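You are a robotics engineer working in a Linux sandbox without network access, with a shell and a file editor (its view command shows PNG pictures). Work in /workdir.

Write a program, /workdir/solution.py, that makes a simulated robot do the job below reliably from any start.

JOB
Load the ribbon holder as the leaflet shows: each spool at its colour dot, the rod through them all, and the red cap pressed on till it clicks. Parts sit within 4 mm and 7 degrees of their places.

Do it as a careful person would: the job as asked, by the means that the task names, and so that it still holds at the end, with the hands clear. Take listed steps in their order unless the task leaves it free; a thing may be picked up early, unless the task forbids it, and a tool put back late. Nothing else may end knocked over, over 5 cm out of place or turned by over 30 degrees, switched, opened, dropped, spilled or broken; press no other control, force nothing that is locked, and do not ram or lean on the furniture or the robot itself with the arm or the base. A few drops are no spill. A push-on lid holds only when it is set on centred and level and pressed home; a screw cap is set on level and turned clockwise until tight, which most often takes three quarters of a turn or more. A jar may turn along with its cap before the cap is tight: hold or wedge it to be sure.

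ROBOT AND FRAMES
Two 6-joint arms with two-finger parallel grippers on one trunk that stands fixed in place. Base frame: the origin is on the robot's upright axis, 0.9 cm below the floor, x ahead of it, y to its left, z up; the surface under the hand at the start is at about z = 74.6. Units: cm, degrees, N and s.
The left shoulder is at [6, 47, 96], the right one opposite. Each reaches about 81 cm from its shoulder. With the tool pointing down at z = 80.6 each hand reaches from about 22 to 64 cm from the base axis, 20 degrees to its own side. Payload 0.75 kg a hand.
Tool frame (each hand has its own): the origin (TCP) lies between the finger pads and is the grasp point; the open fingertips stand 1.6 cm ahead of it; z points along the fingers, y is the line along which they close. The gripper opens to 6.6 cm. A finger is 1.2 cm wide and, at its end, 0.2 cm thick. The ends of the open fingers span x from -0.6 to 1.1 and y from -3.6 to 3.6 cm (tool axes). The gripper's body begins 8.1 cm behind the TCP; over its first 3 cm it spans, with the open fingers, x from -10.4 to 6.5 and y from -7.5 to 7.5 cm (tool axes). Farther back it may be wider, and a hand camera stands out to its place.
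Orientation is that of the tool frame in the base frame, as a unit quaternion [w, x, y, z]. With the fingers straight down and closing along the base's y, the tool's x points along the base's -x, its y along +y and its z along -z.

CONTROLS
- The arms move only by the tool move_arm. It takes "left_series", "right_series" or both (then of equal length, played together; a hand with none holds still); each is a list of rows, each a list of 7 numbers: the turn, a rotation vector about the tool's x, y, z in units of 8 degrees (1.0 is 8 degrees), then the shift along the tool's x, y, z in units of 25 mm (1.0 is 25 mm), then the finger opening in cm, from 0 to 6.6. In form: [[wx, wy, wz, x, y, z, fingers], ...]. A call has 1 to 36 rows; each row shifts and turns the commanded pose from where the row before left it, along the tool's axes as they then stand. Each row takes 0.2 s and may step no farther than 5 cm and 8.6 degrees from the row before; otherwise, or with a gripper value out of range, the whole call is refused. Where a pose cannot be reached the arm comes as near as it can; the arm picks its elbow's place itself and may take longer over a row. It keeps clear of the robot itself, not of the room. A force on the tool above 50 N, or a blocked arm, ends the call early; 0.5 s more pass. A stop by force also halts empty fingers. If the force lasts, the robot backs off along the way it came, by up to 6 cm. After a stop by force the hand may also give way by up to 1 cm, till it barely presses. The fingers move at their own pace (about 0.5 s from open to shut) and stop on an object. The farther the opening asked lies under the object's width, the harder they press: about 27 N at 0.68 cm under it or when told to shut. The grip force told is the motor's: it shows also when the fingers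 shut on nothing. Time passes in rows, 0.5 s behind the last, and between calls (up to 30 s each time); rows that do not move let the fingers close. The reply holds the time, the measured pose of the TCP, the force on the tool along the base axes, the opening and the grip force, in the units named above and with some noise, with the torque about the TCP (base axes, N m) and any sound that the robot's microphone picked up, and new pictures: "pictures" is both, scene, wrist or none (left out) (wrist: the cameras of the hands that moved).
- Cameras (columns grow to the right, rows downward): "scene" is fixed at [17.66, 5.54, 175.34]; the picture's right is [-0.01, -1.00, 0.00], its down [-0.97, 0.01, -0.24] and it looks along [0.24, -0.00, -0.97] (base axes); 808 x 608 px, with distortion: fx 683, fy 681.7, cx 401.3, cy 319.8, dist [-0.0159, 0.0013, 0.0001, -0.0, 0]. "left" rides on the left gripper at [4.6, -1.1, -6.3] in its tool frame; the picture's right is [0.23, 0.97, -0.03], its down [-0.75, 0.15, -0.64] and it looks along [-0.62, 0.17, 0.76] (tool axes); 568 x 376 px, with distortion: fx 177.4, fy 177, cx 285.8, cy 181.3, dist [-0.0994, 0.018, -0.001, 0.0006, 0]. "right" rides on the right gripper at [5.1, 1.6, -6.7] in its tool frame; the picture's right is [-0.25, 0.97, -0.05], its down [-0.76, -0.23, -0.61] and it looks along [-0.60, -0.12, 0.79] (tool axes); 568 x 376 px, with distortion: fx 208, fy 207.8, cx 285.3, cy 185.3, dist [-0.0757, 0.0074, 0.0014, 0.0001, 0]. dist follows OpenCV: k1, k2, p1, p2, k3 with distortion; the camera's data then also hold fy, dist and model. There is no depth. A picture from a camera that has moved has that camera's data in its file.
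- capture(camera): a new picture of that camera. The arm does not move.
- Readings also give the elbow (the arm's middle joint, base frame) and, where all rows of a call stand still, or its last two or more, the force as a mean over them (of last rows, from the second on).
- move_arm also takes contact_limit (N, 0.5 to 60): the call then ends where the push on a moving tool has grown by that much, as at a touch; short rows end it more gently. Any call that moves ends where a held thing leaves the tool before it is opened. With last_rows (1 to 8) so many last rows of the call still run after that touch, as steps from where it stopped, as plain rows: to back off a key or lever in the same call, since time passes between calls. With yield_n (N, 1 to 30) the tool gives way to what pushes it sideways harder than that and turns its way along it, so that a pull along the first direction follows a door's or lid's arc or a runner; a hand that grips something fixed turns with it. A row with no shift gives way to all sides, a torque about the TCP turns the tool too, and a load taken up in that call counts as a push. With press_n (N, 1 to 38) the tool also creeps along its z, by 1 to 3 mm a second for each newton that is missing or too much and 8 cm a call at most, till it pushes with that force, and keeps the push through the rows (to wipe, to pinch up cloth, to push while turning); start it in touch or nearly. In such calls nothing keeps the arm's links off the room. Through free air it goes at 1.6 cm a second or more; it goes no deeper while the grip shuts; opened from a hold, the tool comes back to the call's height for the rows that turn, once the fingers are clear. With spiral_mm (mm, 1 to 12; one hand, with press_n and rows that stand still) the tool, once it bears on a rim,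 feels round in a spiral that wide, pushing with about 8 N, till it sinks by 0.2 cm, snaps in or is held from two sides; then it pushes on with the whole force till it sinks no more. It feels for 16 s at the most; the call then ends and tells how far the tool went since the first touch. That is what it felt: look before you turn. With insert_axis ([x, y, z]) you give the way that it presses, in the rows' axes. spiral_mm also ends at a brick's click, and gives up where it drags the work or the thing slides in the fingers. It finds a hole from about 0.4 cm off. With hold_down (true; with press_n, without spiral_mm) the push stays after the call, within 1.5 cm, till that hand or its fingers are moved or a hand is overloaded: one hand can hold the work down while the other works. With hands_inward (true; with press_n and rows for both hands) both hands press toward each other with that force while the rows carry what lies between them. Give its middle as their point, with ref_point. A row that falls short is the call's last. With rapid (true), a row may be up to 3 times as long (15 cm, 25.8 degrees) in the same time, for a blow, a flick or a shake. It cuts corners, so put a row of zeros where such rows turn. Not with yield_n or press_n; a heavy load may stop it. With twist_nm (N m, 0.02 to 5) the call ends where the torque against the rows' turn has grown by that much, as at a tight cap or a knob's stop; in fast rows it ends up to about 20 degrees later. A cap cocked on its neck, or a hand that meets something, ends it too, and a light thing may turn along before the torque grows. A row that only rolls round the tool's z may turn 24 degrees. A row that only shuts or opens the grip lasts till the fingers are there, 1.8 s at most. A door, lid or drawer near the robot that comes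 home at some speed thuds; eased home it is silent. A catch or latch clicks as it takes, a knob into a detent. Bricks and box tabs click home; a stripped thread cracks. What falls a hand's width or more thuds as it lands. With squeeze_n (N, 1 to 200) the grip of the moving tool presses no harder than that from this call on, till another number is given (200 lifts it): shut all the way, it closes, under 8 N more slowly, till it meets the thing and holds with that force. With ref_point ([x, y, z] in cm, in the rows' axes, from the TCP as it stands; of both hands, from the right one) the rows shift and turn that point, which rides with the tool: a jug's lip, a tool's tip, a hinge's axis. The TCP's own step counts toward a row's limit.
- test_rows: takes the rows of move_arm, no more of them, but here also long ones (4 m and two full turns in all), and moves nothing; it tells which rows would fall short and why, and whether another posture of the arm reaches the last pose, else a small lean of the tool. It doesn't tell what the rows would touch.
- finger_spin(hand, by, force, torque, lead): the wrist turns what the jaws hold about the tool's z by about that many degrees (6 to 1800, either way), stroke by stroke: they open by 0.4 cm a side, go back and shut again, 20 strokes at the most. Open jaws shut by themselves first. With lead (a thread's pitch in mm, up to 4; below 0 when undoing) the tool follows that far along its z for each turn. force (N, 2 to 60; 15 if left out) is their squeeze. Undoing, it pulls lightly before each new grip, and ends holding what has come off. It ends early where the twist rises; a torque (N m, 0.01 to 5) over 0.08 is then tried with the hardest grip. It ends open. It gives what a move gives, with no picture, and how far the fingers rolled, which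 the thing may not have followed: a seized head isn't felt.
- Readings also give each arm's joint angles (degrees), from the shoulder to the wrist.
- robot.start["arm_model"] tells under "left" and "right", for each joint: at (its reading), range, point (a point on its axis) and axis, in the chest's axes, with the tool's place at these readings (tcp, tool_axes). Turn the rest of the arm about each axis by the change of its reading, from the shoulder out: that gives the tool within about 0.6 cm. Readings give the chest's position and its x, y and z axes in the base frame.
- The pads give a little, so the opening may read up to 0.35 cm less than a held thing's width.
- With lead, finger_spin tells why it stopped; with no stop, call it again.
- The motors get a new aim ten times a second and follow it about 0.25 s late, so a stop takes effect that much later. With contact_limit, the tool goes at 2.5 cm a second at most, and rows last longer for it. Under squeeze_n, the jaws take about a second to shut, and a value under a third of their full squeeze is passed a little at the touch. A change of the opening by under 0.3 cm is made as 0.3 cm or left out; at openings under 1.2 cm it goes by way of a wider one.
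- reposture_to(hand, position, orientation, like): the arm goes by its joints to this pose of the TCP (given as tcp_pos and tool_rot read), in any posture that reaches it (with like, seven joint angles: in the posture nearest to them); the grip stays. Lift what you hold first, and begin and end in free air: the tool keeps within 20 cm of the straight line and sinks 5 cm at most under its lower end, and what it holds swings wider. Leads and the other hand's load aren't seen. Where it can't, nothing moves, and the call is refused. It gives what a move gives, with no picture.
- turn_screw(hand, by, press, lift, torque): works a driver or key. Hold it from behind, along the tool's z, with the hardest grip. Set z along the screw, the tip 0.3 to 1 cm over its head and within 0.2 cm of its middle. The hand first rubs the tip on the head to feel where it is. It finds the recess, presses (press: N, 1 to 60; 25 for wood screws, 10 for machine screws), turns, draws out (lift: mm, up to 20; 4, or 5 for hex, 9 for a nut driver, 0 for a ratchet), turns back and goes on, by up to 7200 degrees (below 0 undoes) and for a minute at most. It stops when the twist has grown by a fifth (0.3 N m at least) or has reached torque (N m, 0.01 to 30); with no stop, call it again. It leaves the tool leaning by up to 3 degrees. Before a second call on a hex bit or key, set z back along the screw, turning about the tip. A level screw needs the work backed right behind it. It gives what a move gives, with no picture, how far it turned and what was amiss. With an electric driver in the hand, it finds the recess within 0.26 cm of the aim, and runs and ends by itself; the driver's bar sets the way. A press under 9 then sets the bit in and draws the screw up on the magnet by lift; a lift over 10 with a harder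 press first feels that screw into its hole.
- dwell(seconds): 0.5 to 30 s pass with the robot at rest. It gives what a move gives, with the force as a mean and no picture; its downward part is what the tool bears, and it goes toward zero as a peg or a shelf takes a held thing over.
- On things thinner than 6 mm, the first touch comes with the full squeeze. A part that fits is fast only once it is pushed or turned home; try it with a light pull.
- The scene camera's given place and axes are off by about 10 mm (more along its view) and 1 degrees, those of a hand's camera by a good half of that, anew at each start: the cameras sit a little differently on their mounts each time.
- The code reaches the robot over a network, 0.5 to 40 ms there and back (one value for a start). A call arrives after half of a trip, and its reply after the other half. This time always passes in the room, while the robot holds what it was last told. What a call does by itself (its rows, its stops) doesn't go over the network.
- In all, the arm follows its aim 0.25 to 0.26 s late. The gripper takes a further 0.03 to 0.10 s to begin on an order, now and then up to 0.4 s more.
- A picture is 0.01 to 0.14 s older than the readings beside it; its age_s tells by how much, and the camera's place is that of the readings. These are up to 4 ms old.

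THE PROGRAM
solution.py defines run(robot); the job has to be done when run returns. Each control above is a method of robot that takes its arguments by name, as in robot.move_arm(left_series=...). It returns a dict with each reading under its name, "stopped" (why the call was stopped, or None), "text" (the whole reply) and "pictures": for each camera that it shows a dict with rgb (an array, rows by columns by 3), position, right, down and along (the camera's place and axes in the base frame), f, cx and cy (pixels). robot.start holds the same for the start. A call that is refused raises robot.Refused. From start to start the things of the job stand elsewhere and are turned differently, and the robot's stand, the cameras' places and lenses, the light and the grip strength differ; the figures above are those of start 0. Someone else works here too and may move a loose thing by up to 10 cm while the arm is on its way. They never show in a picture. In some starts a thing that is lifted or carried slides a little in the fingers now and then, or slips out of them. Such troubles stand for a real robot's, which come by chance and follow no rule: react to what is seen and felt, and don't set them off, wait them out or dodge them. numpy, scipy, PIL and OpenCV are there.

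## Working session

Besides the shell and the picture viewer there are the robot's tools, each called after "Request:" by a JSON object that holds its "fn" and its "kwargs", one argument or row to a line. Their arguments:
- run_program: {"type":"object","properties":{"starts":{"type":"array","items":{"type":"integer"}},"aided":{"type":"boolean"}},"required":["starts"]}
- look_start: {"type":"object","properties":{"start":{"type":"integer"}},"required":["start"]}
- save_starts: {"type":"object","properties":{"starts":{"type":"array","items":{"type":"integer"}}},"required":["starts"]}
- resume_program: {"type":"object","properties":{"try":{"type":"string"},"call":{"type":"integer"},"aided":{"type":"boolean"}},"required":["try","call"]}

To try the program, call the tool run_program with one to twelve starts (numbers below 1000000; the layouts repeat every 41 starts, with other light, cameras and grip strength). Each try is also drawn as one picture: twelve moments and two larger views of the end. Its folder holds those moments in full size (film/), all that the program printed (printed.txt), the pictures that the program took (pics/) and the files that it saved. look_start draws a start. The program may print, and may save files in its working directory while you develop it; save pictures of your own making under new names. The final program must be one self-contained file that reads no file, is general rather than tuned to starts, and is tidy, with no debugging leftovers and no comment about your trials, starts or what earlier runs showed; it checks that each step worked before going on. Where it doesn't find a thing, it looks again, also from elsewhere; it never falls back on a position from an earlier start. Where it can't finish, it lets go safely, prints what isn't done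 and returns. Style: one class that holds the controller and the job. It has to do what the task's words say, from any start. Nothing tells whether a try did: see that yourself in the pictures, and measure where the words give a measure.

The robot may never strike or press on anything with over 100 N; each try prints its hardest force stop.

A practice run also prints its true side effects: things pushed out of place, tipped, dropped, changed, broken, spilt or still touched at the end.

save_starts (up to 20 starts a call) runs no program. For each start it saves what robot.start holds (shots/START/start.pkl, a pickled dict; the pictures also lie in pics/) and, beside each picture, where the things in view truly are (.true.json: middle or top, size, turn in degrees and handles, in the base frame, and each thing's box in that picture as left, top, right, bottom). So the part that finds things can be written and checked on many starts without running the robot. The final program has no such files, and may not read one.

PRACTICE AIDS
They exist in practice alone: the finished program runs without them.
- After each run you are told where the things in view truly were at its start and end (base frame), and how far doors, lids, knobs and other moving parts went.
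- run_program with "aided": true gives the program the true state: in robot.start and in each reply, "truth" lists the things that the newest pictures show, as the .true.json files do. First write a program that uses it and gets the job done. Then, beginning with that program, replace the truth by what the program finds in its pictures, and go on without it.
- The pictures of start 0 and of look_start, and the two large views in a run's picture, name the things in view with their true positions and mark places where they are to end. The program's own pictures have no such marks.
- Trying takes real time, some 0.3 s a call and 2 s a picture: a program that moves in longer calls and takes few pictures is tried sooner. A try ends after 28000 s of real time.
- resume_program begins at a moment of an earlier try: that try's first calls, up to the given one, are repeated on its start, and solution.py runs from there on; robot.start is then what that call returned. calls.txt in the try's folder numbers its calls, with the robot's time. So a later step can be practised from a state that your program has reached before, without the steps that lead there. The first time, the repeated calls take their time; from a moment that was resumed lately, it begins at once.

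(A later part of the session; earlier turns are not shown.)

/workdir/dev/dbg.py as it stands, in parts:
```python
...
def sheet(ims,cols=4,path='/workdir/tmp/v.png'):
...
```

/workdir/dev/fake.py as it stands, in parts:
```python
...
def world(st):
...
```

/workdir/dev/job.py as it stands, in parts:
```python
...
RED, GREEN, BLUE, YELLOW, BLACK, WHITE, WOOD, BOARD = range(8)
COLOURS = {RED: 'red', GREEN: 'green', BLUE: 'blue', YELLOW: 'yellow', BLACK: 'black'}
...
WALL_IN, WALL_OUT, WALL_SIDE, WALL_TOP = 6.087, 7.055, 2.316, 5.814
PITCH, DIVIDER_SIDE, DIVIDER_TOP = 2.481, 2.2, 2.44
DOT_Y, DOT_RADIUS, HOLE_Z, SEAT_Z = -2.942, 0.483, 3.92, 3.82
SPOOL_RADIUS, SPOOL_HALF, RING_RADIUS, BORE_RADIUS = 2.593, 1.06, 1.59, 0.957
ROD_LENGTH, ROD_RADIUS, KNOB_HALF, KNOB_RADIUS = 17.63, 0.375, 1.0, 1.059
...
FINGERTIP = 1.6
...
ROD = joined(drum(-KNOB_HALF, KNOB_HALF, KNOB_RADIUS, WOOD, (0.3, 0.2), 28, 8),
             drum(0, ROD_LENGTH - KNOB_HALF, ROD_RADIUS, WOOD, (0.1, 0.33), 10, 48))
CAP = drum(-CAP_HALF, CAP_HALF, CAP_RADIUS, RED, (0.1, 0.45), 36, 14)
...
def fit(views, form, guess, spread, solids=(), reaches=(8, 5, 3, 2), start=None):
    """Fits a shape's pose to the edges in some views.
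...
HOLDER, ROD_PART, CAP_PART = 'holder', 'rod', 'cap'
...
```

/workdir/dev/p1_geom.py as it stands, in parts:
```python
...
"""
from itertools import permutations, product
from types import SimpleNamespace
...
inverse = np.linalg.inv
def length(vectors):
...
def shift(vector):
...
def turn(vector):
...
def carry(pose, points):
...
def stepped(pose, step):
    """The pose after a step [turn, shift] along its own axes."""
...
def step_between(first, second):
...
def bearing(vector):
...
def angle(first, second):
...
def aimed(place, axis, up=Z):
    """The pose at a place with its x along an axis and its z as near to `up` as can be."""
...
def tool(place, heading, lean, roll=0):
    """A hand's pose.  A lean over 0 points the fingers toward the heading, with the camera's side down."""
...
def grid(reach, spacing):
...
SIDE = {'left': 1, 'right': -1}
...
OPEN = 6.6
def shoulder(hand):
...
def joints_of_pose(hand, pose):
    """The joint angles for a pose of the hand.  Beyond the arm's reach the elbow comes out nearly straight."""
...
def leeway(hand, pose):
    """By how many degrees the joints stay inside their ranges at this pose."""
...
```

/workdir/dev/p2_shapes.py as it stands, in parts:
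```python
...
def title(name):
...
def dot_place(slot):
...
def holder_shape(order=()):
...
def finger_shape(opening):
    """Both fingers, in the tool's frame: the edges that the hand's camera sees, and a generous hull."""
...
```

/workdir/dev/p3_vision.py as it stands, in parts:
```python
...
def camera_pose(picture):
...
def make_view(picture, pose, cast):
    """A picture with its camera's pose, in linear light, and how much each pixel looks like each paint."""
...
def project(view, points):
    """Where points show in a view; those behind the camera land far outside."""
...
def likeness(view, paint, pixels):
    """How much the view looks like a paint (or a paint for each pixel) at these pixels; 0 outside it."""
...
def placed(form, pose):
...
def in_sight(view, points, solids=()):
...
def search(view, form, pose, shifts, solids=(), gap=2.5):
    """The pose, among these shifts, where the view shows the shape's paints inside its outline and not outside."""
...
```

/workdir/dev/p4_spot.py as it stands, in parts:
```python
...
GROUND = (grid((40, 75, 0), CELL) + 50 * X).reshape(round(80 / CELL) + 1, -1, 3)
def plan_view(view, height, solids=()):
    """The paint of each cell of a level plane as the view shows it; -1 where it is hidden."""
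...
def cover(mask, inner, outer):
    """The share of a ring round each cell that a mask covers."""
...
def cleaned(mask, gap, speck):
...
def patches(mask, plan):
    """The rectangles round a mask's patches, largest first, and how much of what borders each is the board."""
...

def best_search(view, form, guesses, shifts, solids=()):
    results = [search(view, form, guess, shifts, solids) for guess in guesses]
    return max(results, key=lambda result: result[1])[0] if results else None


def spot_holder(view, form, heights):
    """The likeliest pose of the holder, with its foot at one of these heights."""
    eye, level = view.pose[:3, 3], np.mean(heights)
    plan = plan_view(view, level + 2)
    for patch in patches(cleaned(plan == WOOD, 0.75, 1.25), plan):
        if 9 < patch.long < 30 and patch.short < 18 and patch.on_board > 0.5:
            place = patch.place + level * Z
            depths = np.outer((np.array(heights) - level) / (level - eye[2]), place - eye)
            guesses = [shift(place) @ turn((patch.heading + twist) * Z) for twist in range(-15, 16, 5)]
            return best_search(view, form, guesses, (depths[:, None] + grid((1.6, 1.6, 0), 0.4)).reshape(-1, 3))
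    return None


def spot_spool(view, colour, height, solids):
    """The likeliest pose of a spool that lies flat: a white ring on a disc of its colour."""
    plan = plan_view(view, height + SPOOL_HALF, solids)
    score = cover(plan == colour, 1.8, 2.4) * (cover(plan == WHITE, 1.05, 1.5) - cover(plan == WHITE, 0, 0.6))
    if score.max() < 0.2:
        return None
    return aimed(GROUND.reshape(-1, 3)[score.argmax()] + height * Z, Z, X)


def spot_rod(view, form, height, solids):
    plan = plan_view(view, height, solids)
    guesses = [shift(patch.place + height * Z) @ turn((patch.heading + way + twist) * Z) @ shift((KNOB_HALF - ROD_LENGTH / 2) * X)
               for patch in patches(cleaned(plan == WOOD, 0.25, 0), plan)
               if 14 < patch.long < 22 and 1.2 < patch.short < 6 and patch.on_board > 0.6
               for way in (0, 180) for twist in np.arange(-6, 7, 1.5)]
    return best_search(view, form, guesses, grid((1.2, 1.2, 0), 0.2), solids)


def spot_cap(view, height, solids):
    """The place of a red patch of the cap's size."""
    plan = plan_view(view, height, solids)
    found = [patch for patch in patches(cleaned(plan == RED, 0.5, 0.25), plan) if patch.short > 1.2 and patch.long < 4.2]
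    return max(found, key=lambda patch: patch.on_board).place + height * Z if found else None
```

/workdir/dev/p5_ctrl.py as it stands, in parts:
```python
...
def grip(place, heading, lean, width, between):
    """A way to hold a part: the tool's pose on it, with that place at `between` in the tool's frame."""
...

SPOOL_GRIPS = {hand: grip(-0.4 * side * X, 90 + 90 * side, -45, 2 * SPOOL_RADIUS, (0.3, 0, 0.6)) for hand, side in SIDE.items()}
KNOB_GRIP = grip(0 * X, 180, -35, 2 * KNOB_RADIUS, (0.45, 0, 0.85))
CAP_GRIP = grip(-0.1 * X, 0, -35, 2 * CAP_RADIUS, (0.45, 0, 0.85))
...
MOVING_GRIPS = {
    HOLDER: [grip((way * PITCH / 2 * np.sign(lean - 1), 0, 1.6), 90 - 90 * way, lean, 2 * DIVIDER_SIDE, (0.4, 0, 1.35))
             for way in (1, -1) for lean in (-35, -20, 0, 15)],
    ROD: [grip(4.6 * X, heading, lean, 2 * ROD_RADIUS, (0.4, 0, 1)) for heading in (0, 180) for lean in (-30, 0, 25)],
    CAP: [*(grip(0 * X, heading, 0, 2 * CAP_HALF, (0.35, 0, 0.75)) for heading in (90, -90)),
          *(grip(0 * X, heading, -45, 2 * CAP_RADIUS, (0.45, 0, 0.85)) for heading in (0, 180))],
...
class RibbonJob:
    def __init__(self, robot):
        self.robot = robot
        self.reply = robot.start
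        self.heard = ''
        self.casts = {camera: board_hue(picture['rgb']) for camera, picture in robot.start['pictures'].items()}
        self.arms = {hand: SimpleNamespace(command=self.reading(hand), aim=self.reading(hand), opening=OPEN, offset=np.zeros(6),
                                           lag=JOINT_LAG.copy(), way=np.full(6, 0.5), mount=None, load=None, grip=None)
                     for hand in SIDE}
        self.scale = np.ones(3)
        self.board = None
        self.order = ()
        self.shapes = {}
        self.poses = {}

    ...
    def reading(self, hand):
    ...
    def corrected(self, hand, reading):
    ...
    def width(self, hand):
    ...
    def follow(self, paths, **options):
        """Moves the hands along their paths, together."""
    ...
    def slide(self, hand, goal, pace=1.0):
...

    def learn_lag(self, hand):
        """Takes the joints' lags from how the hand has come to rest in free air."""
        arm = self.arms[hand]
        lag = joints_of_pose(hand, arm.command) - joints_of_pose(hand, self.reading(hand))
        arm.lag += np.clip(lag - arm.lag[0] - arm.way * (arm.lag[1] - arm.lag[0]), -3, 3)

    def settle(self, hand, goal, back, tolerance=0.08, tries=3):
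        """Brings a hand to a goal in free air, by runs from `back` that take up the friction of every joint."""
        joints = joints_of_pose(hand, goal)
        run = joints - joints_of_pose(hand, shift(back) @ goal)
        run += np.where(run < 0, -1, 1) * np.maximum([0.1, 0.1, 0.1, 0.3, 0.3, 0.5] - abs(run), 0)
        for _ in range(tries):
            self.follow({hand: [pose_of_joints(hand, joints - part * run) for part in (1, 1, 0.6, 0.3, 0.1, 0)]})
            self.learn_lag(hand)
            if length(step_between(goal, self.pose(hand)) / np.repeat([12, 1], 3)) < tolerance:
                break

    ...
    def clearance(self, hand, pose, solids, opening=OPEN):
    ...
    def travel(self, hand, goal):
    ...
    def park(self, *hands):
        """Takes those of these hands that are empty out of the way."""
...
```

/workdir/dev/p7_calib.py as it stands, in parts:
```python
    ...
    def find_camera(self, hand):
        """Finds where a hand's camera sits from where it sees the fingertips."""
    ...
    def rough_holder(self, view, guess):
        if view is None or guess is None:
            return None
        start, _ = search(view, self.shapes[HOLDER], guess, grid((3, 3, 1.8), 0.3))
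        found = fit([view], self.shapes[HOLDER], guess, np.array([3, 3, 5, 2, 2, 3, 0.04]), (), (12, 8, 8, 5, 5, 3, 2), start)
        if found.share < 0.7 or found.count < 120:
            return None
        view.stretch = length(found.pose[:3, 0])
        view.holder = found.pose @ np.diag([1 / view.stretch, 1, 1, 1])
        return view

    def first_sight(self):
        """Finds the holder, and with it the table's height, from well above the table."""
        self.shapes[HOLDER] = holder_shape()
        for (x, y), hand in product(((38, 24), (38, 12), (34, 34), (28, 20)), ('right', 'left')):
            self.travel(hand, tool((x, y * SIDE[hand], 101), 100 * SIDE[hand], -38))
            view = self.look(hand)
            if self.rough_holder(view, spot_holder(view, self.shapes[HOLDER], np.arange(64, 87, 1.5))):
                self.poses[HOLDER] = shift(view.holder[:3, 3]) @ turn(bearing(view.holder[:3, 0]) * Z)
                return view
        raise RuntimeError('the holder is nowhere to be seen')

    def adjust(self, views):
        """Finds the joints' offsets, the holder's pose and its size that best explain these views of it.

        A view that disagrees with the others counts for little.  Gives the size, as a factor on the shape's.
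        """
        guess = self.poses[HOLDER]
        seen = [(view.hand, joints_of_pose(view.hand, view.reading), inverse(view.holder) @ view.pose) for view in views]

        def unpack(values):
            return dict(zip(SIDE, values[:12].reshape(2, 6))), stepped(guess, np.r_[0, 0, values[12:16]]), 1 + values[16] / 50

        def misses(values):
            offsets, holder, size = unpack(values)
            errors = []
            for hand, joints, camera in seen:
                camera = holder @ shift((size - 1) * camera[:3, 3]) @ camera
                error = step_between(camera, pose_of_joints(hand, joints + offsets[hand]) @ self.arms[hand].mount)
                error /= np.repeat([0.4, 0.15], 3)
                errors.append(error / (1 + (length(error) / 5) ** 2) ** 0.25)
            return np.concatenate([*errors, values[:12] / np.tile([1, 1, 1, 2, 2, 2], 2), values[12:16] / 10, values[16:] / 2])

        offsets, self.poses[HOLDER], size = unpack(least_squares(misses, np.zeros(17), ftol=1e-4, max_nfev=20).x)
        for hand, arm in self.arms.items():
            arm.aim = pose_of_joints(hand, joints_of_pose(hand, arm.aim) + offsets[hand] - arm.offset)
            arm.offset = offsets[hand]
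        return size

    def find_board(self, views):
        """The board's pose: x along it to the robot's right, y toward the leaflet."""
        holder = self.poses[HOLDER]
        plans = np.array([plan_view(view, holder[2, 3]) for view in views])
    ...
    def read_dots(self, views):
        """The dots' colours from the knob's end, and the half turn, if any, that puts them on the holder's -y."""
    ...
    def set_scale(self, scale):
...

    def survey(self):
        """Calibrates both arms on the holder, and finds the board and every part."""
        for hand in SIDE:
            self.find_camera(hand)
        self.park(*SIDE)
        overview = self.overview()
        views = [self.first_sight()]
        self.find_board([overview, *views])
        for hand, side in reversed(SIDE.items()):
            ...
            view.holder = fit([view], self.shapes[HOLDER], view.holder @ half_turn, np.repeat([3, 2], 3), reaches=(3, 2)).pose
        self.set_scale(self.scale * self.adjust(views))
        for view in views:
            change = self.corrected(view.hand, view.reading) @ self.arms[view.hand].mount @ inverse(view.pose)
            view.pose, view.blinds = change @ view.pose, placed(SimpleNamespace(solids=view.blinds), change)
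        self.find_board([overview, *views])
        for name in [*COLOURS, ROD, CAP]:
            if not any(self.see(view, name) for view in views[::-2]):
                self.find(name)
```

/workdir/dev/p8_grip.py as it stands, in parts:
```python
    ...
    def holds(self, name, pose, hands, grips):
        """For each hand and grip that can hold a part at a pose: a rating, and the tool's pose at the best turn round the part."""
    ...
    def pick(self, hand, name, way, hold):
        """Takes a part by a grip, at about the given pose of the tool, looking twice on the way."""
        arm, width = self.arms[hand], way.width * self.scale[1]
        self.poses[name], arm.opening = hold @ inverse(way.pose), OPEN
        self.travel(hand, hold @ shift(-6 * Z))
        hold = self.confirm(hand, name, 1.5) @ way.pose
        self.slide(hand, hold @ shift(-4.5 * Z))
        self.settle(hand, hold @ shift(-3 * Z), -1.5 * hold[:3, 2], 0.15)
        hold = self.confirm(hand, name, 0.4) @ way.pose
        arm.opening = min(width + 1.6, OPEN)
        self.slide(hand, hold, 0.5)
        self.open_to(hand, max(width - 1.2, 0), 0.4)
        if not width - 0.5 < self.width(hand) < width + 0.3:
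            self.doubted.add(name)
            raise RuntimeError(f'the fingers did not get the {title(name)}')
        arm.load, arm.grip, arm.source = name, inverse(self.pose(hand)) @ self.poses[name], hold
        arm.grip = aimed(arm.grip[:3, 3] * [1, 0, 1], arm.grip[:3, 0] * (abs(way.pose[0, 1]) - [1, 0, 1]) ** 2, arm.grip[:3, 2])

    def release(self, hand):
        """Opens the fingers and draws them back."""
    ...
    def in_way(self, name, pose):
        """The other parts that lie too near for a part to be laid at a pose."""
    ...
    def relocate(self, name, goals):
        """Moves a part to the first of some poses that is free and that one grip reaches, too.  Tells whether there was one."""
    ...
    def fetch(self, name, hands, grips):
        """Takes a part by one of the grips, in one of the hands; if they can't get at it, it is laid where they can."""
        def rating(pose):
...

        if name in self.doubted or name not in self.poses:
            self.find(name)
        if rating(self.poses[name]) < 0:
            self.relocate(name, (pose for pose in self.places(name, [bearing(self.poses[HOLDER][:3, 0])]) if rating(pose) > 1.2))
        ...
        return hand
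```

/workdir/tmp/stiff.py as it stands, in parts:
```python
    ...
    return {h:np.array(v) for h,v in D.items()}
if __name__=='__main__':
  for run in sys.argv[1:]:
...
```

```bash
cd /workdir && python - <<'EOF'
p='dev/p8_grip.py';s=open(p).read()
s=s.replace('''            self.doubted.add(name)
''','')
s=s.replace('''        arm.load, arm.grip, arm.source = name, inverse(self.pose(hand)) @ self.poses[name], hold
        arm.grip = aimed(arm.grip[:3, 3] * [1, 0, 1], arm.grip[:3, 0] * (abs(way.pose[0, 1]) - [1, 0, 1]) ** 2, arm.grip[:3, 2])
''','''        miss = step_between(self.pose(hand), hold) * BETWEEN_PADS
        arm.load, arm.grip, arm.source = name, stepped(np.eye(4), miss) @ inverse(way.pose), hold
''')
s=s.replace('''        if name in self.doubted or name not in self.poses:
            self.find(name)
''','''        self.find(name)
''')
open(p,'w').write(s)
p='dev/p5_ctrl.py';s=open(p).read()
s=s.replace('''SPOOL_GRIPS = {''','''BETWEEN_PADS = np.array([0, 1, 0, 1, 0, 1])  # the turn and the shifts that shut fingers leave free
SPOOL_GRIPS = {''')
a=s.index('    def learn_lag');b=s.index('    def settle')
s=s[:a]+'''    def learn_lag(self, hand, goal):
        """Adds to the joints' lags by how much they have missed a goal."""
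        self.arms[hand].lag += np.clip(joints_of_pose(hand, goal) - joints_of_pose(hand, self.pose(hand)), -3, 3)

'''+s[b:]
s=s.replace('self.learn_lag(hand)','self.learn_lag(hand, goal)').replace('load=None, grip=None)','load=None, grip=None, source=None)')
open(p,'w').write(s)
EOF
cat > dev/p6_look.py <<'EOF'
    # ------------------------------------------------------------ looking

    def look(self, hand):
        arm = self.arms[hand]
        self.reply = self.robot.move_arm(**{hand + '_series': [[0.0] * 6 + [float(arm.opening)]]}, pictures='wrist')
        view = make_view(self.reply['pictures'][hand], self.pose(hand) @ arm.mount, self.casts[hand])
        view.hand, view.reading = hand, self.reading(hand)
        view.blinds = sum((placed(finger_shape(self.width(side)), self.pose(side)) for side in SIDE), [])
        return view

    def overview(self):
        picture = self.robot.capture(camera='scene')['pictures']['scene']
        return make_view(picture, camera_pose(picture), self.casts['scene'])

    def viewpoint(self, hand, place, reach, heading, lean=-30, roll=0):
        """A pose, as near to these angles as the arm allows, that shows a place above the fingertips."""
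        camera = self.arms[hand].mount[:3, 3]
        spot = camera + reach * turn(-20 * Y)[:3, 2] - 0.1 * reach * camera[1] * Y
        solids = self.solids()
        for change in sorted(grid((8, 3, 2), 1) * [15, 10, 12], key=lambda change: length(change * [0.5, 1, 1])):
            pose = tool(place, *(change + [heading, lean, roll])) @ shift(-spot)
            if angle(pose[:3, 2], -Z) < 62 and leeway(hand, pose) > 6 and self.clearance(hand, pose, solids) > 2.5:
                return pose
        return None

    def look_at(self, hand, place, reach, *angles):
        pose = self.viewpoint(hand, place, reach, *(angles or [90 * SIDE[hand]]))
        if pose is None:
            return None
        self.arms[hand].opening = OPEN
        self.travel(hand, pose)
        return self.look(hand)

    def middle(self, name, pose=None):
        inside = (ROD_LENGTH / 2 - KNOB_HALF) * X * (name == ROD)
        return carry(self.poses[name] if pose is None else pose, inside * self.scale)

    def dots_shown(self, view, holder):
        """How much more the view shows the dots than bare wood, where they would be at this pose of the holder."""
        points = carry(holder, np.array([dot_place(slot) for slot in range(5)]) * self.scale)
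        pixels = project(view, points)
        seen = in_sight(view, points + 0.1 * Z, placed(self.shapes[HOLDER], holder))
        return (likeness(view, np.array(self.order), pixels) - likeness(view, WOOD, pixels)) @ seen

    def spot(self, view, name):
        """First guesses at a part's pose from anywhere in a view."""
        floor, solids, form = self.board[2, 3], self.solids(*self.poses), self.shapes[name]
        if name == HOLDER:
            return [max((pose, pose @ turn(180 * Z)), key=lambda pose: self.dots_shown(view, pose))
                    for pose in spot_holder(view, form, [floor])]
        if name == ROD:
            return spot_rod(view, form, floor + 1.6, solids)
        if name == CAP:
            return spot_drum(view, form, floor + 1.4, solids)
        return spot_ring(view, name, floor + SPOOL_HALF, solids) or spot_drum(view, form, floor + SPOOL_RADIUS, solids)

    def measure(self, view, name, guess, slack=0.6):
        """Fits a part that lies near a guess, and notes its pose.  Tells whether it is there."""
        form, solids = self.shapes[name], self.solids(name)
        solids += sum((placed(self.shapes[arm.load], self.pose(hand) @ arm.grip)
                       for hand, arm in self.arms.items() if arm.load not in (None, name)), [])
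        spread = {HOLDER: [0.5, 0.5, 5, 1, 1, 0.3], ROD: [0.01, 2, 5, 1, 1, 1]}.get(name, [0.01, 6, 6, 1, 1, 1])
        start, _ = search(view, form, guess, grid((slack, slack, min(slack, 0.6)), slack / 6), solids)
        found = fit([view], form, guess, np.array(spread), solids, start=start)
        if found.share < 0.55 or found.count < (50 if name == HOLDER else 25):
            return False
        self.poses[name] = found.pose
        return True

    def confirm(self, hand, name, slack):
        """A part's pose as a hand sees it now; it has to be near where it was."""
        if not self.measure(self.look(hand), name, self.poses[name], slack):
            raise RuntimeError(f'the {title(name)} is not where it was')
        return self.poses[name]

    def see(self, view, name):
        if name in self.poses and self.measure(view, name, self.poses[name]):
            return True
        return any(self.measure(view, name, guess) for guess in self.spot(view, name))

    def find(self, name):
        """Looks for a part: where it was last, where the scene camera shows it, then all over the table.  Gives the view."""
        def places():
            if name in self.poses:
                yield self.middle(name), 20
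            self.park(*SIDE)
            for guess in self.spot(self.overview(), name):
                yield self.middle(name, guess), 22
            for x, y in product((0, -20, -40, 20, 40), (-6, 12)):
                yield carry(self.board, (x, y, 0)), 28

        for place, reach in places():
            place[2] = self.board[2, 3] + 2
            views = (self.look_at(hand, place, reach) for hand in sorted(SIDE, key=lambda hand: length(place - shoulder(hand))))
            view = next(filter(None, views), None)
            if view and self.see(view, name):
                return view
        self.poses.pop(name, None)
        raise RuntimeError(f'the {title(name)} is nowhere to be seen')

EOF
python - <<'EOF'
p='/workdir/dev/p4_spot.py';s=open(p).read()
s=s[:s.index('def best_search')]+'''def best_search(view, form, guesses, shifts, solids=()):
    return max((search(view, form, guess, shifts, solids) for guess in guesses), key=lambda result: result[1])[0]


def spot_holder(view, form, heights):
    """Likely poses of the holder, with its foot at one of these heights."""
    eye, level = view.pose[:3, 3], np.mean(heights)
    plan, found = plan_view(view, level + 2), []
    for patch in patches(cleaned((plan >= 0) & (plan != BOARD), 0.25, 2), plan) + patches(cleaned(plan == WOOD, 0.75, 1.25), plan):
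        if 9 < patch.long < 30 and patch.short < 18 and patch.on_board > 0.5:
            place = patch.place + level * Z
            depths = np.outer((np.array(heights) - level) / (level - eye[2]), place - eye)
            guesses = [shift(place) @ turn((patch.heading + twist) * Z) for twist in range(-15, 16, 5)]
            found.append(best_search(view, form, guesses, (depths[:, None] + grid((1.6, 1.6, 0), 0.4)).reshape(-1, 3)))
    return found


def spot_ring(view, colour, height, solids):
    """The likely pose of a spool that lies flat: a white ring on a disc of its colour."""
    plan = plan_view(view, height + SPOOL_HALF, solids)
    score = cover(plan == colour, 1.8, 2.4) * (cover(plan == WHITE, 1.05, 1.5) - cover(plan == WHITE, 0, 0.6))
    return [aimed(GROUND.reshape(-1, 3)[score.argmax()] + height * Z, Z, X)] if score.max() > 0.2 else []


def spot_drum(view, form, height, solids):
    """Likely poses of a spool or the cap that lies anyhow, at patches of its colour and size."""
    plan, size = plan_view(view, height, solids), 2 * length(form.edges[:, :3]).max()
    slants = [(0, -90), *product(range(0, 360, 30), (-60, -30)), *product(range(0, 180, 15), [0])]
    found = [patch for patch in patches(cleaned(plan == form.solids[0][1], 0.5, 0.25), plan)
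             if patch.short > 1.2 and 0.6 * size < patch.long < 1.6 * size]
    return [best_search(view, form, [shift(patch.place + height * Z) @ turn(heading * Z) @ turn(slant * Y) for heading, slant in slants],
                        grid((1, 1, 0), 0.25) * size / 5, solids) for patch in sorted(found, key=lambda patch: -patch.on_board)[:2]]


def spot_rod(view, form, height, solids):
    plan, found = plan_view(view, height, solids), []
    for patch in patches(cleaned(plan == WOOD, 0.25, 0), plan):
        if 14 < patch.long < 22 and 1.2 < patch.short < 6 and patch.on_board > 0.6:
            guesses = [shift(patch.place + height * Z) @ turn((patch.heading + way + twist) * Z) @ shift((KNOB_HALF - ROD_LENGTH / 2) * X)
                       for way in (0, 180) for twist in np.arange(-6, 7, 1.5)]
            found.append(best_search(view, form, guesses, grid((1.2, 1.2, 0), 0.2), solids))
    return found


'''
open(p,'w').write(s)

p='/workdir/dev/p7_calib.py';s=open(p).read()
s=s.replace('''        if view is None or guess is None:
            return None
        start, _ = search(view, self.shapes[HOLDER]''','''        """Notes in a view where it shows the holder, whose size is not known yet.  Tells whether it does."""
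        start, _ = search(view, self.shapes[HOLDER]''')
s=s.replace('''        if found.share < 0.7 or found.count < 120:
            return None
        view.stretch = length(found.pose[:3, 0])
        view.holder = found.pose @ np.diag([1 / view.stretch, 1, 1, 1])
        return view
''','''        view.stretch = length(found.pose[:3, 0])
        view.holder = found.pose @ np.diag([1 / view.stretch, 1, 1, 1])
        return found.share > 0.7 and found.count > 120
''')
s=s.replace('''            if self.rough_holder(view, spot_holder(view, self.shapes[HOLDER], np.arange(64, 87, 1.5))):''','''            if any(self.rough_holder(view, guess) for guess in spot_holder(view, self.shapes[HOLDER], np.arange(64, 87, 1.5))):''')
s=s.replace('''        self.shapes[HOLDER] = holder_shape()
''','')
s=s.replace('''            arm.offset = offsets[hand]
        return size
''','''            arm.offset = offsets[hand]
        for view in views:
            change = self.corrected(view.hand, view.reading) @ self.arms[view.hand].mount @ inverse(view.pose)
            view.pose, view.holder, view.blinds = change @ view.pose, change @ view.holder, placed(SimpleNamespace(solids=view.blinds), change)
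        return size
''')
a=s.index('    def survey')
s=s[:a]+'''    def circle_holder(self):
        """Views of the holder from many sides, by both hands, that agree on where it stands."""
        self.park(*SIDE)
        overview = self.overview()
        views = [self.first_sight()]
        self.find_board([overview, *views])
        stations = [(27, 90, -35, 0), (21, 130, -45, 0), (19, 90, -50, 0), (20, 80, -20, 12), (21, 30, -25, 0), (23, -20, 5, 0), (24, -60, 20, 0)]
        for hand, (reach, heading, lean, roll) in [*product(('right', 'left'), stations), ('right', (22, 90, -35, 0))]:
            view = self.look_at(hand, self.middle(HOLDER) + 2 * Z, reach, heading * SIDE[hand], lean, roll * SIDE[hand])
            if view and self.rough_holder(view, self.poses[HOLDER]):
                views.append(view)
                self.adjust(views)
        places = np.array([view.holder[:2, 3] for view in views])
        agree = length(places - np.median(places, 0)) < 0.8
        views = list(compress(views, agree))
        if any(sum(view.hand == hand for view in views) < 5 for hand in SIDE) or views[-1].hand != 'right':
            raise RuntimeError('the views of the holder disagree')
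        self.find_board([overview, *views])
        return views

    def survey(self):
        """Calibrates both arms on the holder, reads its dots and finds the other parts."""
        for hand in SIDE:
            self.find_camera(hand)
        self.set_scale(np.ones(3))
        views = self.circle_holder()
        self.set_scale(np.array([np.median([view.stretch for view in views]), 1, 1]))
        self.order, half_turn = self.read_dots(views)
        self.set_scale(self.scale)
        self.poses[HOLDER] = self.poses[HOLDER] @ half_turn
        for view in views:
            view.holder = fit([view], self.shapes[HOLDER], view.holder @ half_turn, np.repeat([3, 2], 3), reaches=(3, 2)).pose
        self.set_scale(self.scale * self.adjust(views))
        for name in [*COLOURS, ROD, CAP]:
            if not any(self.see(view, name) for view in views[::-2]):
                self.find(name)

'''
open(p,'w').write(s)
p='/workdir/dev/p1_geom.py';s=open(p).read()
s=s.replace('from itertools import permutations, product','from itertools import chain, compress, permutations, product')
open(p,'w').write(s)
EOF
cat > dev/p9_job.py <<'EOF'
    # ------------------------------------------------------------ the holder

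    def on_holder(self, x, z=HOLE_Z):
        return self.poses[HOLDER] @ shift(np.array([x, 0, z]) * self.scale)

    def work_rating(self, holder):
        """How well the hands can work along the holder's axis at this pose: 0 is barely, and 1 is well."""
        stations = [('left', -27, KNOB_GRIP), ('left', -18, KNOB_GRIP), ('left', -7, KNOB_GRIP), ('left', 0, SPOOL_GRIPS['left']),
                    ('right', PITCH, SPOOL_GRIPS['right']), ('right', 7, CAP_GRIP), ('right', 13, CAP_GRIP)]
        poses = [(hand, holder @ shift((x, 0, HOLE_Z)) @ way.pose) for hand, x, way in stations]
        room = self.solids(*self.poses)
        return min(min(leeway(hand, pose) / 12, self.clearance(hand, pose, room) / 3, 1.4) for hand, pose in poses)

    def set_holder(self):
        """Stands the holder where both hands can work on it, with the knob's end to the left.  Tells whether it was moved."""
        now = self.work_rating(self.poses[HOLDER])
        if now > 1:
            return False
        goal = max(self.places(HOLDER, (-90, -80, -100)), key=lambda pose: self.work_rating(pose) - 0.4 * len(self.in_way(HOLDER, pose)))
        if now > self.work_rating(goal) - 0.3:
            return False
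        for name in self.in_way(HOLDER, goal):
            self.find(name)
            self.relocate(name, (pose for pose in self.places(name, [-90]) if length(pose[:3, 3] - goal[:3, 3]) > 13))
        grips = MOVING_GRIPS[HOLDER]
        last = self.holds(HOLDER, goal, SIDE, grips).keys()
        stops = (pose for pose in self.places(HOLDER, range(-180, 180, 30)) if self.holds(HOLDER, pose, SIDE, grips).keys() & last)
        return self.relocate(HOLDER, chain([goal], stops))

    # ------------------------------------------------------------ the spools

    def seat(self, colour):
        return self.on_holder((self.order.index(colour) - 2) * PITCH, SEAT_Z)

    def gauge(self, hand, least=0.0):
        """Measures how a part lies in a hand, unless it has moved by less than `least`.  Gives the view."""
        arm, view = self.arms[hand], self.look(hand)
        form, guess = self.shapes[arm.load], self.pose(hand) @ arm.grip
        start, _ = search(view, form, guess, grid((0.8, 0, 0.8), 0.05) @ self.pose(hand)[:3, :3].T, self.solids())
        found = fit([view], form, guess, np.array([0.01, 6, 2, 0.5, 0.1, 0.5]), self.solids(), start=start)
        if found.share > 0.6 and length(step_between(guess, found.pose) / np.repeat([20, 1], 3)) > least:
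            arm.grip = inverse(self.pose(hand)) @ found.pose
        return view

    def seat_spool(self, colour):
        hands = [hand for hand in SIDE if min(leeway(hand, shift(up * Z) @ self.seat(colour) @ SPOOL_GRIPS[hand].pose) for up in (0, 6)) > 3]
        hand = self.fetch(colour, hands, MOVING_GRIPS[colour])
        arm, off_wall = self.arms[hand], {0: 0.15, 4: -0.15}.get(self.order.index(colour), 0)
        arm.grip = aimed(arm.grip[:3, 3], arm.grip[:3, 0] * np.sign(arm.grip[2, 0]) * SIDE[hand], X - Z)

        def over_seat(*place):
            return self.seat(colour) @ shift(place) @ inverse(arm.grip)

        def check():
            if not self.measure(self.gauge(hand, 0.2), HOLDER, self.poses[HOLDER]):
                raise RuntimeError('the holder is not where it was')

        self.travel(hand, over_seat(0, -9, 7))
        self.gauge(hand)
        self.travel(hand, over_seat(0, 0, 6))
        check()
        for nudge in (0, 0.1, -0.1):
            self.settle(hand, over_seat(off_wall, 0, 5), Z, 0.05)
            self.slide(hand, over_seat(off_wall, 0, 1.8), 0.4)
            self.learn_lag(hand, arm.aim)
            check()
            self.follow({hand: [over_seat(nudge, 0, up) for up in np.linspace(1.5, 0, 8)]})
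            if self.pose(hand)[2, 3] - arm.aim[2, 3] < 0.4:
                return self.release(hand)
            self.slide(hand, over_seat(off_wall, 0, 6))
        raise RuntimeError(f'the {title(colour)} does not go into its slot')

    # ------------------------------------------------------------ the rod

    def rod_at(self, depth):
        """The rod's pose in line with the holes, with its tip this far past the first wall's outer face."""
        return self.on_holder(depth - WALL_OUT - ROD_LENGTH + KNOB_HALF)

    def rod_depth(self):
        return step_between(self.rod_at(0), self.pose('left') @ self.arms['left'].grip)[3] / self.scale[0]

    def sight_rod(self):
        """Measures with the right hand's camera, from above and from the side, how the held rod lies to the holder."""
        views, holders = [], []
        for angles in ((45, 30), (-90, -45)):
            view = self.look_at('right', self.on_holder(-WALL_OUT)[:3, 3], 19, *angles)
            if not view or not self.measure(view, HOLDER, self.poses[HOLDER]):
                raise RuntimeError('the holder is not where it was')
            views.append(view)
            holders.append(self.poses[HOLDER])
        views[0].pose = holders[1] @ inverse(holders[0]) @ views[0].pose
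        arm = self.arms['left']
        found = fit(views, self.shapes[ROD], self.pose('left') @ arm.grip, np.array([0.01, 4, 2, 0.4, 0.3, 0.3]), self.solids(), (16, 12, 8, 5, 3, 2))
        if found.share < 0.6:
            raise RuntimeError('the rod is not seen in the hand')
        arm.grip = inverse(self.pose('left')) @ aimed(found.pose[:3, 3], found.pose[:3, 0])

    def insert_rod(self):
        left, right = self.arms.values()
        self.fetch(ROD, ['left'], [KNOB_GRIP])
        self.slide('left', shift(3 * Z) @ left.aim)
        self.travel('left', self.rod_at(-5) @ inverse(left.grip))
        self.settle('left', self.rod_at(-3) @ inverse(left.grip), -self.poses[HOLDER][:3, 0])
        self.sight_rod()
        self.settle('left', self.rod_at(-0.7) @ inverse(left.grip), -self.poses[HOLDER][:3, 0], 0.06)
        backstop = self.on_holder(WALL_OUT + 0.1, 2.7) @ tool(0 * X, 0, -35) @ shift((-0.9, 0, -FINGERTIP))
        right.opening = 3
        self.travel('right', shift(2 * self.poses[HOLDER][:3, 0]) @ backstop)
        self.slide('right', backstop, 0.4)
        for depth in np.linspace(1, ROD_LENGTH - 2 * KNOB_HALF + 0.8, 12):
            self.slide('left', self.rod_at(depth) @ inverse(left.grip), 0.35)
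            self.learn_lag('left', self.rod_at(self.rod_depth()) @ inverse(left.grip))
            if depth - self.rod_depth() > 1.2:
                break
        self.look('right')
        self.look('left')
        self.slide('left', self.rod_at(self.rod_depth()) @ inverse(left.grip))
        self.release('left')
        self.release('right')

    def run(self):
        self.survey()
        for _ in range(4):
            self.find(HOLDER)
            if not self.set_holder():
                break
        for slot in (2, 1, 3, 0, 4):
            for _ in range(3):
                try:
                    self.find(HOLDER)
                    self.seat_spool(self.order[slot])
                    break
                except RuntimeError as trouble:
                    print('TROUBLE', trouble)
                    for hand in SIDE:
                        self.release(hand)
        self.find(HOLDER)
        self.insert_rod()
        self.find(HOLDER)
        self.find(CAP)
        self.park(*SIDE)


def run(robot):
    RibbonJob(robot).run()
EOF
sh dev/build.sh
cat > tmp/plan.py <<'EOF'
import sys,time;sys.path.insert(0,'dev')
from fake import *
def sim(st,mod=None):
    J=world(st);out=[]
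    if mod: mod(J)
    J.find=lambda n:None
    def pick(hand,name,way,hold):
        a=J.arms[hand];a.load,a.grip=name,inverse(way.pose);out.append(f'{hand[0]}:{str(name)[0]}({leeway(hand,hold):.0f},{J.clearance(hand,hold,J.solids(name),min(way.width+1.6,6.6)):.1f})')
    def put(hand,hold):
        a=J.arms[hand];J.poses[a.load]=hold@a.grip;a.load=None;out.append(f'>({leeway(hand,hold):.0f})')
    J.pick,J.put_down=pick,put;t=time.time()
    try:
        for k in range(5):
            if not J.set_holder(): break
        out.append(f'[H {J.work_rating(J.poses["holder"]):.1f} {bearing(J.poses["holder"][:3,0]):.0f}]')
        for c in (2,1,3,0,4):
            if c not in J.poses: continue
            hands = [hand for hand in SIDE if min(leeway(hand, shift(up * Z) @ J.seat(c) @ SPOOL_GRIPS[hand].pose) for up in (0, 6)) > 3]
            h=J.fetch(c,hands,MOVING_GRIPS[c]);J.arms[h].load=None;J.poses[c]=J.seat(c)
        J.fetch('rod',['left'],[KNOB_GRIP]);J.arms['left'].load=None;J.poses['rod']=J.rod_at(15.6)
        for ang in ((45,30),(-90,-45)):
            p=J.viewpoint('right',J.on_holder(-WALL_OUT)[:3,3],19,*ang)
            out.append('none' if p is None else str(carry(inverse(J.on_holder(0))@p@J.arms['right'].mount,0*X).round()))
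        J.relocate('cap',(p for p in J.places('cap',[-90]) if max([r for r,_ in J.holds('cap',p,['right'],[CAP_GRIP]).values()],default=-9)>1.2))
        J.fetch('cap',['right'],[CAP_GRIP])
    except RuntimeError as e: out.append('FAIL '+str(e))
    print(st,f'{time.time()-t:.0f}s',' '.join(out),flush=True)
if __name__=='__main__':
    for st in range(int(sys.argv[1]),40,2): sim(st)
EOF
export OMP_NUM_THREADS=1; (python tmp/plan.py 0 > tmp/o0.txt 2>&1 & python tmp/plan.py 1 > tmp/o1.txt 2>&1; wait); sort -n tmp/o0.txt tmp/o1.txt
```

```text
0 1s r:h(14,2.5) >(9) [H 1.4 -90] r:2(30,3.8) l:1(29,6.8) r:3(17,1.2) l:0(22,5.3) r:4(20,13.8) l:r(18,3.9) [  1. -12.  12.] [ 1.  3. 17.] r:c(24,0.6) >(26) r:c(24,0.8)
1 1s r:h(30,4.5) >(28) [H 1.4 -80] r:2(32,3.3) r:1(31,3.8) FAIL the yellow spool is out of reach
2 0s [H 1.0 -84] l:2(25,2.9) l:1(25,5.7) r:3(32,7.0) r:0(31,3.1) r:4(22,6.5) l:r(27,6.7) [  0. -13.  12.] [ 1.  2. 17.] r:c(22,2.1) >(22) r:c(23,1.9)
3 8s l:h(2,2.6) >(18) l:h(5,2.2) >(1) [H 0.7 -90] l:2(19,3.5) FAIL the green spool cannot be gripped
4 1s r:h(23,4.7) >(22) [H 1.3 -90] l:2(21,1.8) l:1(27,2.8) r:3(14,3.5) r:4(27,3.2) l:r(32,1.9) >(24) l:r(15,4.4) [  1. -12.  12.] [ 1.  3. 17.] r:c(28,2.2) >(26) r:c(13,0.9)
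5 1s r:h(14,2.5) >(9) [H 1.2 -90] l:2(19,7.1) r:1(16,10.7) r:3(22,4.4) l:0(9,1.9) r:4(6,9.9) l:r(18,3.0) [  2. -12.  12.] [ 1.  2. 17.] r:c(26,3.8) >(22) r:c(21,6.1)
6 1s r:h(19,2.8) >(18) [H 1.4 -90] l:2(32,6.9) r:1(32,3.4) l:3(30,6.4) r:0(29,4.5) r:4(33,3.5) l:r(20,7.5) [  1. -13.  12.] [ 1.  4. 17.] r:c(31,4.9) >(32) r:c(31,2.4)
7 1s r:h(11,2.8) >(15) [H 1.4 -90] r:2(28,2.3) r:1(25,1.7) r:3(31,5.9) l:0(31,1.6) l:4(30,4.8) l:r(35,3.5) >(37) l:r(26,3.3) [  2. -11.  12.] [ 1.  1. 17.] r:c(27,2.2) >(29) r:c(26,1.6)
8 4s l:h(15,3.4) >(16) [H 1.4 -100] r:2(31,4.6) r:1(19,1.3) l:3(29,4.9) FAIL the red spool cannot be gripped
9 7s [H -1.1 -84] FAIL the blue spool is out of reach
10 1s r:3(12,1.7) >(10) r:h(21,2.5) >(15) [H 1.4 -90] r:2(1,5.2) r:1(8,5.1) r:3(18,2.0) r:0(26,6.2) l:4(14,1.1) r:r(1,3.0) >(6) l:r(11,1.0) [  1. -13.  12.] [ 1.  3. 17.] r:c(36,9.4) >(34) r:c(22,12.5)
11 1s r:h(25,2.8) >(8) [H 1.4 -90] l:2(24,5.4) r:1(6,3.8) l:3(2,0.1) r:0(12,2.2) r:4(24,2.7) l:r(15,4.8) [  1. -12.  12.] [ 1.  3. 17.] r:c(28,5.1) >(25) r:c(16,9.9)
12 1s l:h(24,2.9) >(22) [H 1.4 -90] l:2(23,4.0) r:1(26,3.0) l:3(28,4.5) r:0(18,4.5) r:4(28,6.6) l:r(17,1.7) [  1. -12.  12.] [ 1.  3. 17.] r:c(17,3.1) >(19) r:c(15,1.8)
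13 0s [H 1.4 -84] r:2(13,0.0) l:1(20,1.1) r:3(30,2.7) r:0(30,4.1) l:4(33,4.0) l:r(13,1.8) [  1. -12.  12.] [ 1.  1. 17.] r:c(33,3.7) >(31) r:c(25,2.5)
14 1s r:h(23,3.9) >(9) [H 1.4 -80] r:2(25,3.8) r:1(30,5.3) r:3(21,1.7) l:0(12,0.6) l:4(25,4.1) l:r(24,1.9) >(28) l:r(21,2.5) [ -0. -13.  12.] [ 1.  0. 17.] r:c(28,4.6) >(27) r:c(29,2.0)
15 1s r:h(9,3.3) >(16) [H 1.4 -90] r:2(15,-0.2) r:1(26,1.0) r:3(17,7.7) FAIL the red spool is out of reach
16 1s r:h(18,3.9) >(19) [H 1.4 -90] r:2(31,6.5) l:1(10,1.6) l:3(30,5.8) r:0(28,5.1) r:4(23,2.7) l:r(31,4.4) >(34) l:r(20,2.8) [  2. -11.  12.] [ 1.  2. 17.] r:c(23,4.0) >(24) r:c(18,0.7)
17 1s l:h(7,2.6) >(14) [H 1.1 -90] l:2(13,3.4) r:1(22,2.9) l:3(26,2.5) r:0(8,3.5) r:4(15,15.3) r:r(15,1.4) >(7) l:r(17,1.3) [  1. -13.  12.] [ 1.  3. 17.] r:c(25,12.6) >(14) r:c(14,13.0)
18 1s r:h(29,3.0) >(15) [H 1.4 -80] r:2(35,1.8) r:1(27,7.0) l:3(12,1.3) l:0(28,5.9) r:4(13,1.4) l:r(19,2.4) [ -0. -13.  12.] [ 1.  0. 17.] r:c(35,3.5) >(28) r:c(30,1.6)
19 1s r:h(13,3.4) >(12) [H 1.4 -90] r:2(30,3.2) r:1(5,1.1) r:3(29,6.4) l:0(19,4.7) r:4(13,7.1) l:r(18,1.5) >(11) l:r(23,1.5) [  2. -11.  12.] [ 1.  1. 17.] r:c(30,5.1) >(31) r:c(23,7.6)
20 1s r:h(16,3.3) >(7) l:h(9,2.3) >(11) [H 1.4 -80] r:2(27,5.6) r:1(32,3.6) l:3(23,2.1) r:0(35,4.3) l:4(30,5.1) l:r(18,1.6) [ -1. -13.  12.] [ 1.  1. 17.] r:c(30,5.1) >(34) r:c(22,0.9)
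21 1s l:h(13,1.7) >(14) [H 1.4 -90] r:2(27,3.4) l:1(31,8.3) r:3(28,1.8) r:0(28,3.1) l:4(17,0.5) l:r(19,5.0) [  1. -12.  12.] [ 1.  3. 17.] r:c(31,2.9) >(29) r:c(13,3.7)
22 1s r:h(15,4.6) >(11) [H 1.4 -90] l:2(25,6.1) r:1(15,0.4) l:3(16,3.8) r:0(22,12.1) r:4(27,4.1) l:r(21,3.1) [  2. -11.  12.] [ 1.  1. 17.] r:c(19,1.4) >(22) r:c(21,1.6)
23 1s r:h(9,3.3) >(10) [H 1.4 -90] l:2(18,0.9) l:1(24,4.0) r:3(28,5.1) r:0(21,4.5) r:4(27,8.2) l:r(25,2.2) >(29) l:r(26,3.5) [  2. -11.  12.] [ 1.  2. 17.] r:c(29,4.0) >(22) r:c(23,4.1)
24 1s l:h(21,4.2) >(12) [H 1.4 -90] r:2(10,2.1) r:1(9,0.9) r:3(22,6.1) l:0(23,1.9) l:4(15,6.3) l:r(22,1.0) [  2. -12.  12.] [ 1.  2. 17.] r:c(16,2.0) >(19) r:c(7,1.8)
25 2s r:h(6,4.6) >(1) r:h(16,4.4) >(13) [H 1.4 -90] l:2(15,2.3) r:1(21,3.6) l:3(25,6.1) r:0(30,3.8) r:4(21,3.7) l:r(13,5.2) [  2. -12.  12.] [ 1.  2. 17.] r:c(27,4.2) >(27) r:c(24,5.6)
26 1s r:h(12,4.0) >(11) [H 1.4 -90] r:2(23,3.3) l:1(25,5.6) r:3(18,2.9) r:0(14,14.4) l:4(15,0.7) l:r(20,2.6) >(25) l:r(13,1.3) [  2. -12.  12.] [ 1.  2. 17.] r:c(29,3.7) >(26) r:c(17,6.2)
27 0s [H 1.4 -91] r:2(19,1.7) l:1(32,6.6) r:3(27,1.9) r:0(27,4.8) l:4(25,3.9) l:r(31,8.2) [  2. -12.  12.] [ 1.  3. 17.] r:c(9,3.2) >(23) r:c(20,0.7)
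28 1s r:h(22,3.8) >(21) [H 1.4 -90] r:2(16,2.2) l:1(28,5.8) l:3(17,2.9) r:0(31,4.4) r:4(11,5.8) l:r(30,2.9) >(31) l:r(23,3.9) [  0. -13.  12.] [ 1.  4. 17.] r:c(20,3.4) >(25) r:c(18,1.8)
29 1s l:h(19,3.7) >(21) [H 1.4 -90] l:2(31,6.5) r:1(30,2.8) r:3(25,6.8) r:0(14,1.8) l:4(20,2.2) l:r(10,1.6) [  1. -13.  12.] [ 1.  3. 17.] r:c(22,2.7) >(22) r:c(21,0.6)
30 1s l:h(13,3.1) >(14) [H 1.4 -90] r:2(25,2.5) r:1(29,6.3) l:3(25,4.5) r:0(16,2.4) l:4(20,2.2) l:r(18,7.4) [  1. -13.  12.] [ 1.  4. 17.] r:c(29,5.5) >(26) r:c(20,2.8)
31 2s l:h(17,2.2) >(6) r:h(12,1.8) >(10) [H 1.4 -90] r:2(17,2.0) l:1(33,3.5) l:3(25,2.1) r:0(32,5.9) r:4(33,5.2) l:r(30,7.0) [  1. -12.  12.] [ 1.  2. 17.] r:c(28,4.9) >(30) r:c(29,2.2)
32 2s l:h(7,2.7) >(5) r:h(7,4.1) >(13) [H 1.4 -90] r:2(24,2.0) r:1(24,6.6) l:3(24,5.4) r:0(15,3.1) l:4(16,3.7) l:r(17,3.6) [  1. -13.  12.] [ 1.  3. 17.] r:c(22,2.3) >(18) r:c(17,0.8)
33 1s r:h(16,3.5) >(11) [H 1.4 -90] l:2(24,5.6) r:1(24,2.0) l:3(13,1.6) r:0(14,5.1) r:4(8,6.0) l:r(15,3.4) [  1. -12.  12.] [ 1.  3. 17.] r:c(29,5.3) >(26) r:c(14,5.4)
34 1s r:h(15,3.7) >(10) [H 1.0 -90] l:2(26,8.0) r:1(31,3.4) r:3(26,4.6) l:0(13,2.3) r:4(25,4.6) l:r(28,4.5) [  1. -13.  12.] [ 1.  3. 17.] r:c(22,3.2) >(31) r:c(27,1.9)
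35 1s r:h(18,2.2) >(19) [H 1.4 -90] r:2(23,1.2) r:1(27,4.2) l:3(26,3.6) r:0(31,2.7) l:4(18,2.6) l:r(33,3.4) >(31) l:r(20,4.7) [  2. -11.  12.] [ 1.  2. 17.] r:c(19,2.0) >(26) r:c(17,2.1)
36 6s l:h(13,1.2) >(21) l:h(7,3.3) >(8) [H 1.4 -100] l:2(30,5.8) l:1(23,2.8) r:3(20,1.6) FAIL the red spool cannot be gripped
37 2s l:h(10,3.0) >(12) l:h(1,3.0) >(5) [H 1.4 -90] l:2(24,2.5) r:1(20,2.0) l:3(22,2.9) r:0(12,1.1) r:4(23,4.5) l:r(21,1.9) [  1. -13.  12.] [ 1.  4. 17.] r:c(19,0.9) >(22) r:c(16,1.6)
38 1s r:h(20,3.1) >(13) [H 1.4 -90] r:2(11,5.8) l:1(9,1.2) r:3(22,5.3) l:0(23,5.2) r:4(7,7.4) l:r(17,2.8) [  2. -12.  12.] [ 1.  2. 17.] r:c(23,3.5) >(23) r:c(17,1.6)
39 1s l:h(13,4.6) >(10) [H 1.3 -90] r:2(22,3.9) l:1(22,7.0) l:3(13,2.4) r:0(14,6.4) r:4(12,2.8) l:r(18,3.2) [  1. -13.  12.] [ 1.  4. 17.] r:c(23,3.0) >(18) r:c(18,1.6)
```

```bash
cd /workdir && cat > tmp/lay.py <<'EOF'
import sys;sys.path.insert(0,'dev')
from fake import *
COL={0:(0,0,255),1:(0,160,0),2:(255,80,0),3:(0,200,230),4:(0,0,0),'holder':(60,120,180),'rod':(60,120,180),'cap':(0,0,200)}
def plan(J,txt):
    k=4.2;im=np.full((380,560,3),235,np.uint8);P=lambda p:np.rint(np.c_[280-k*np.atleast_2d(p)[:,1],375-k*np.atleast_2d(p)[:,0]]).astype(np.int32)
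    cv2.fillConvexPoly(im,P(carry(J.board,[[-35,-16,0],[35,-16,0],[35,16,0],[-35,16,0]])),(210,180,160))
    cv2.fillConvexPoly(im,P(carry(J.board,[[-24,15.5,0],[24,15.5,0],[24,30,0],[-24,30,0]])),(180,180,180))
    for n,p in J.poses.items():
        for u in P(carry(p,J.shapes[n].edges[:,:3])): cv2.circle(im,tuple(u.tolist()),1,COL[n],-1)
    for h in SIDE: cv2.circle(im,tuple(P(shoulder(h))[0].tolist()),int(k*58),(150,150,150));cv2.circle(im,tuple(P(shoulder(h))[0].tolist()),5,(0,0,0))
    cv2.putText(im,txt,(5,15),0,.5,(0,0,0));return im
if __name__=='__main__': sheet([plan(J:=world(int(s)),f'{s} z={J.board[2,3]}') for s in sys.argv[1:]],3)
EOF
rm -f tmp/v.png; OMP_NUM_THREADS=1 python tmp/lay.py 1 3 8 9 15 36; python - <<'EOF'
import cv2,numpy as np
ims=[cv2.resize(cv2.imread(f'/workdir/shots/{s}/pics/000_scene.png')[:520],(560,360),interpolation=cv2.INTER_AREA) for s in (1,3,8,9,15,36)]
v=cv2.imread('/workdir/tmp/v.png')
cv2.imwrite('/workdir/tmp/v.png',np.vstack([v[:380],np.hstack(ims[:3]),v[380:],np.hstack(ims[3:])]))
EOF
```

```text
(no output)
```

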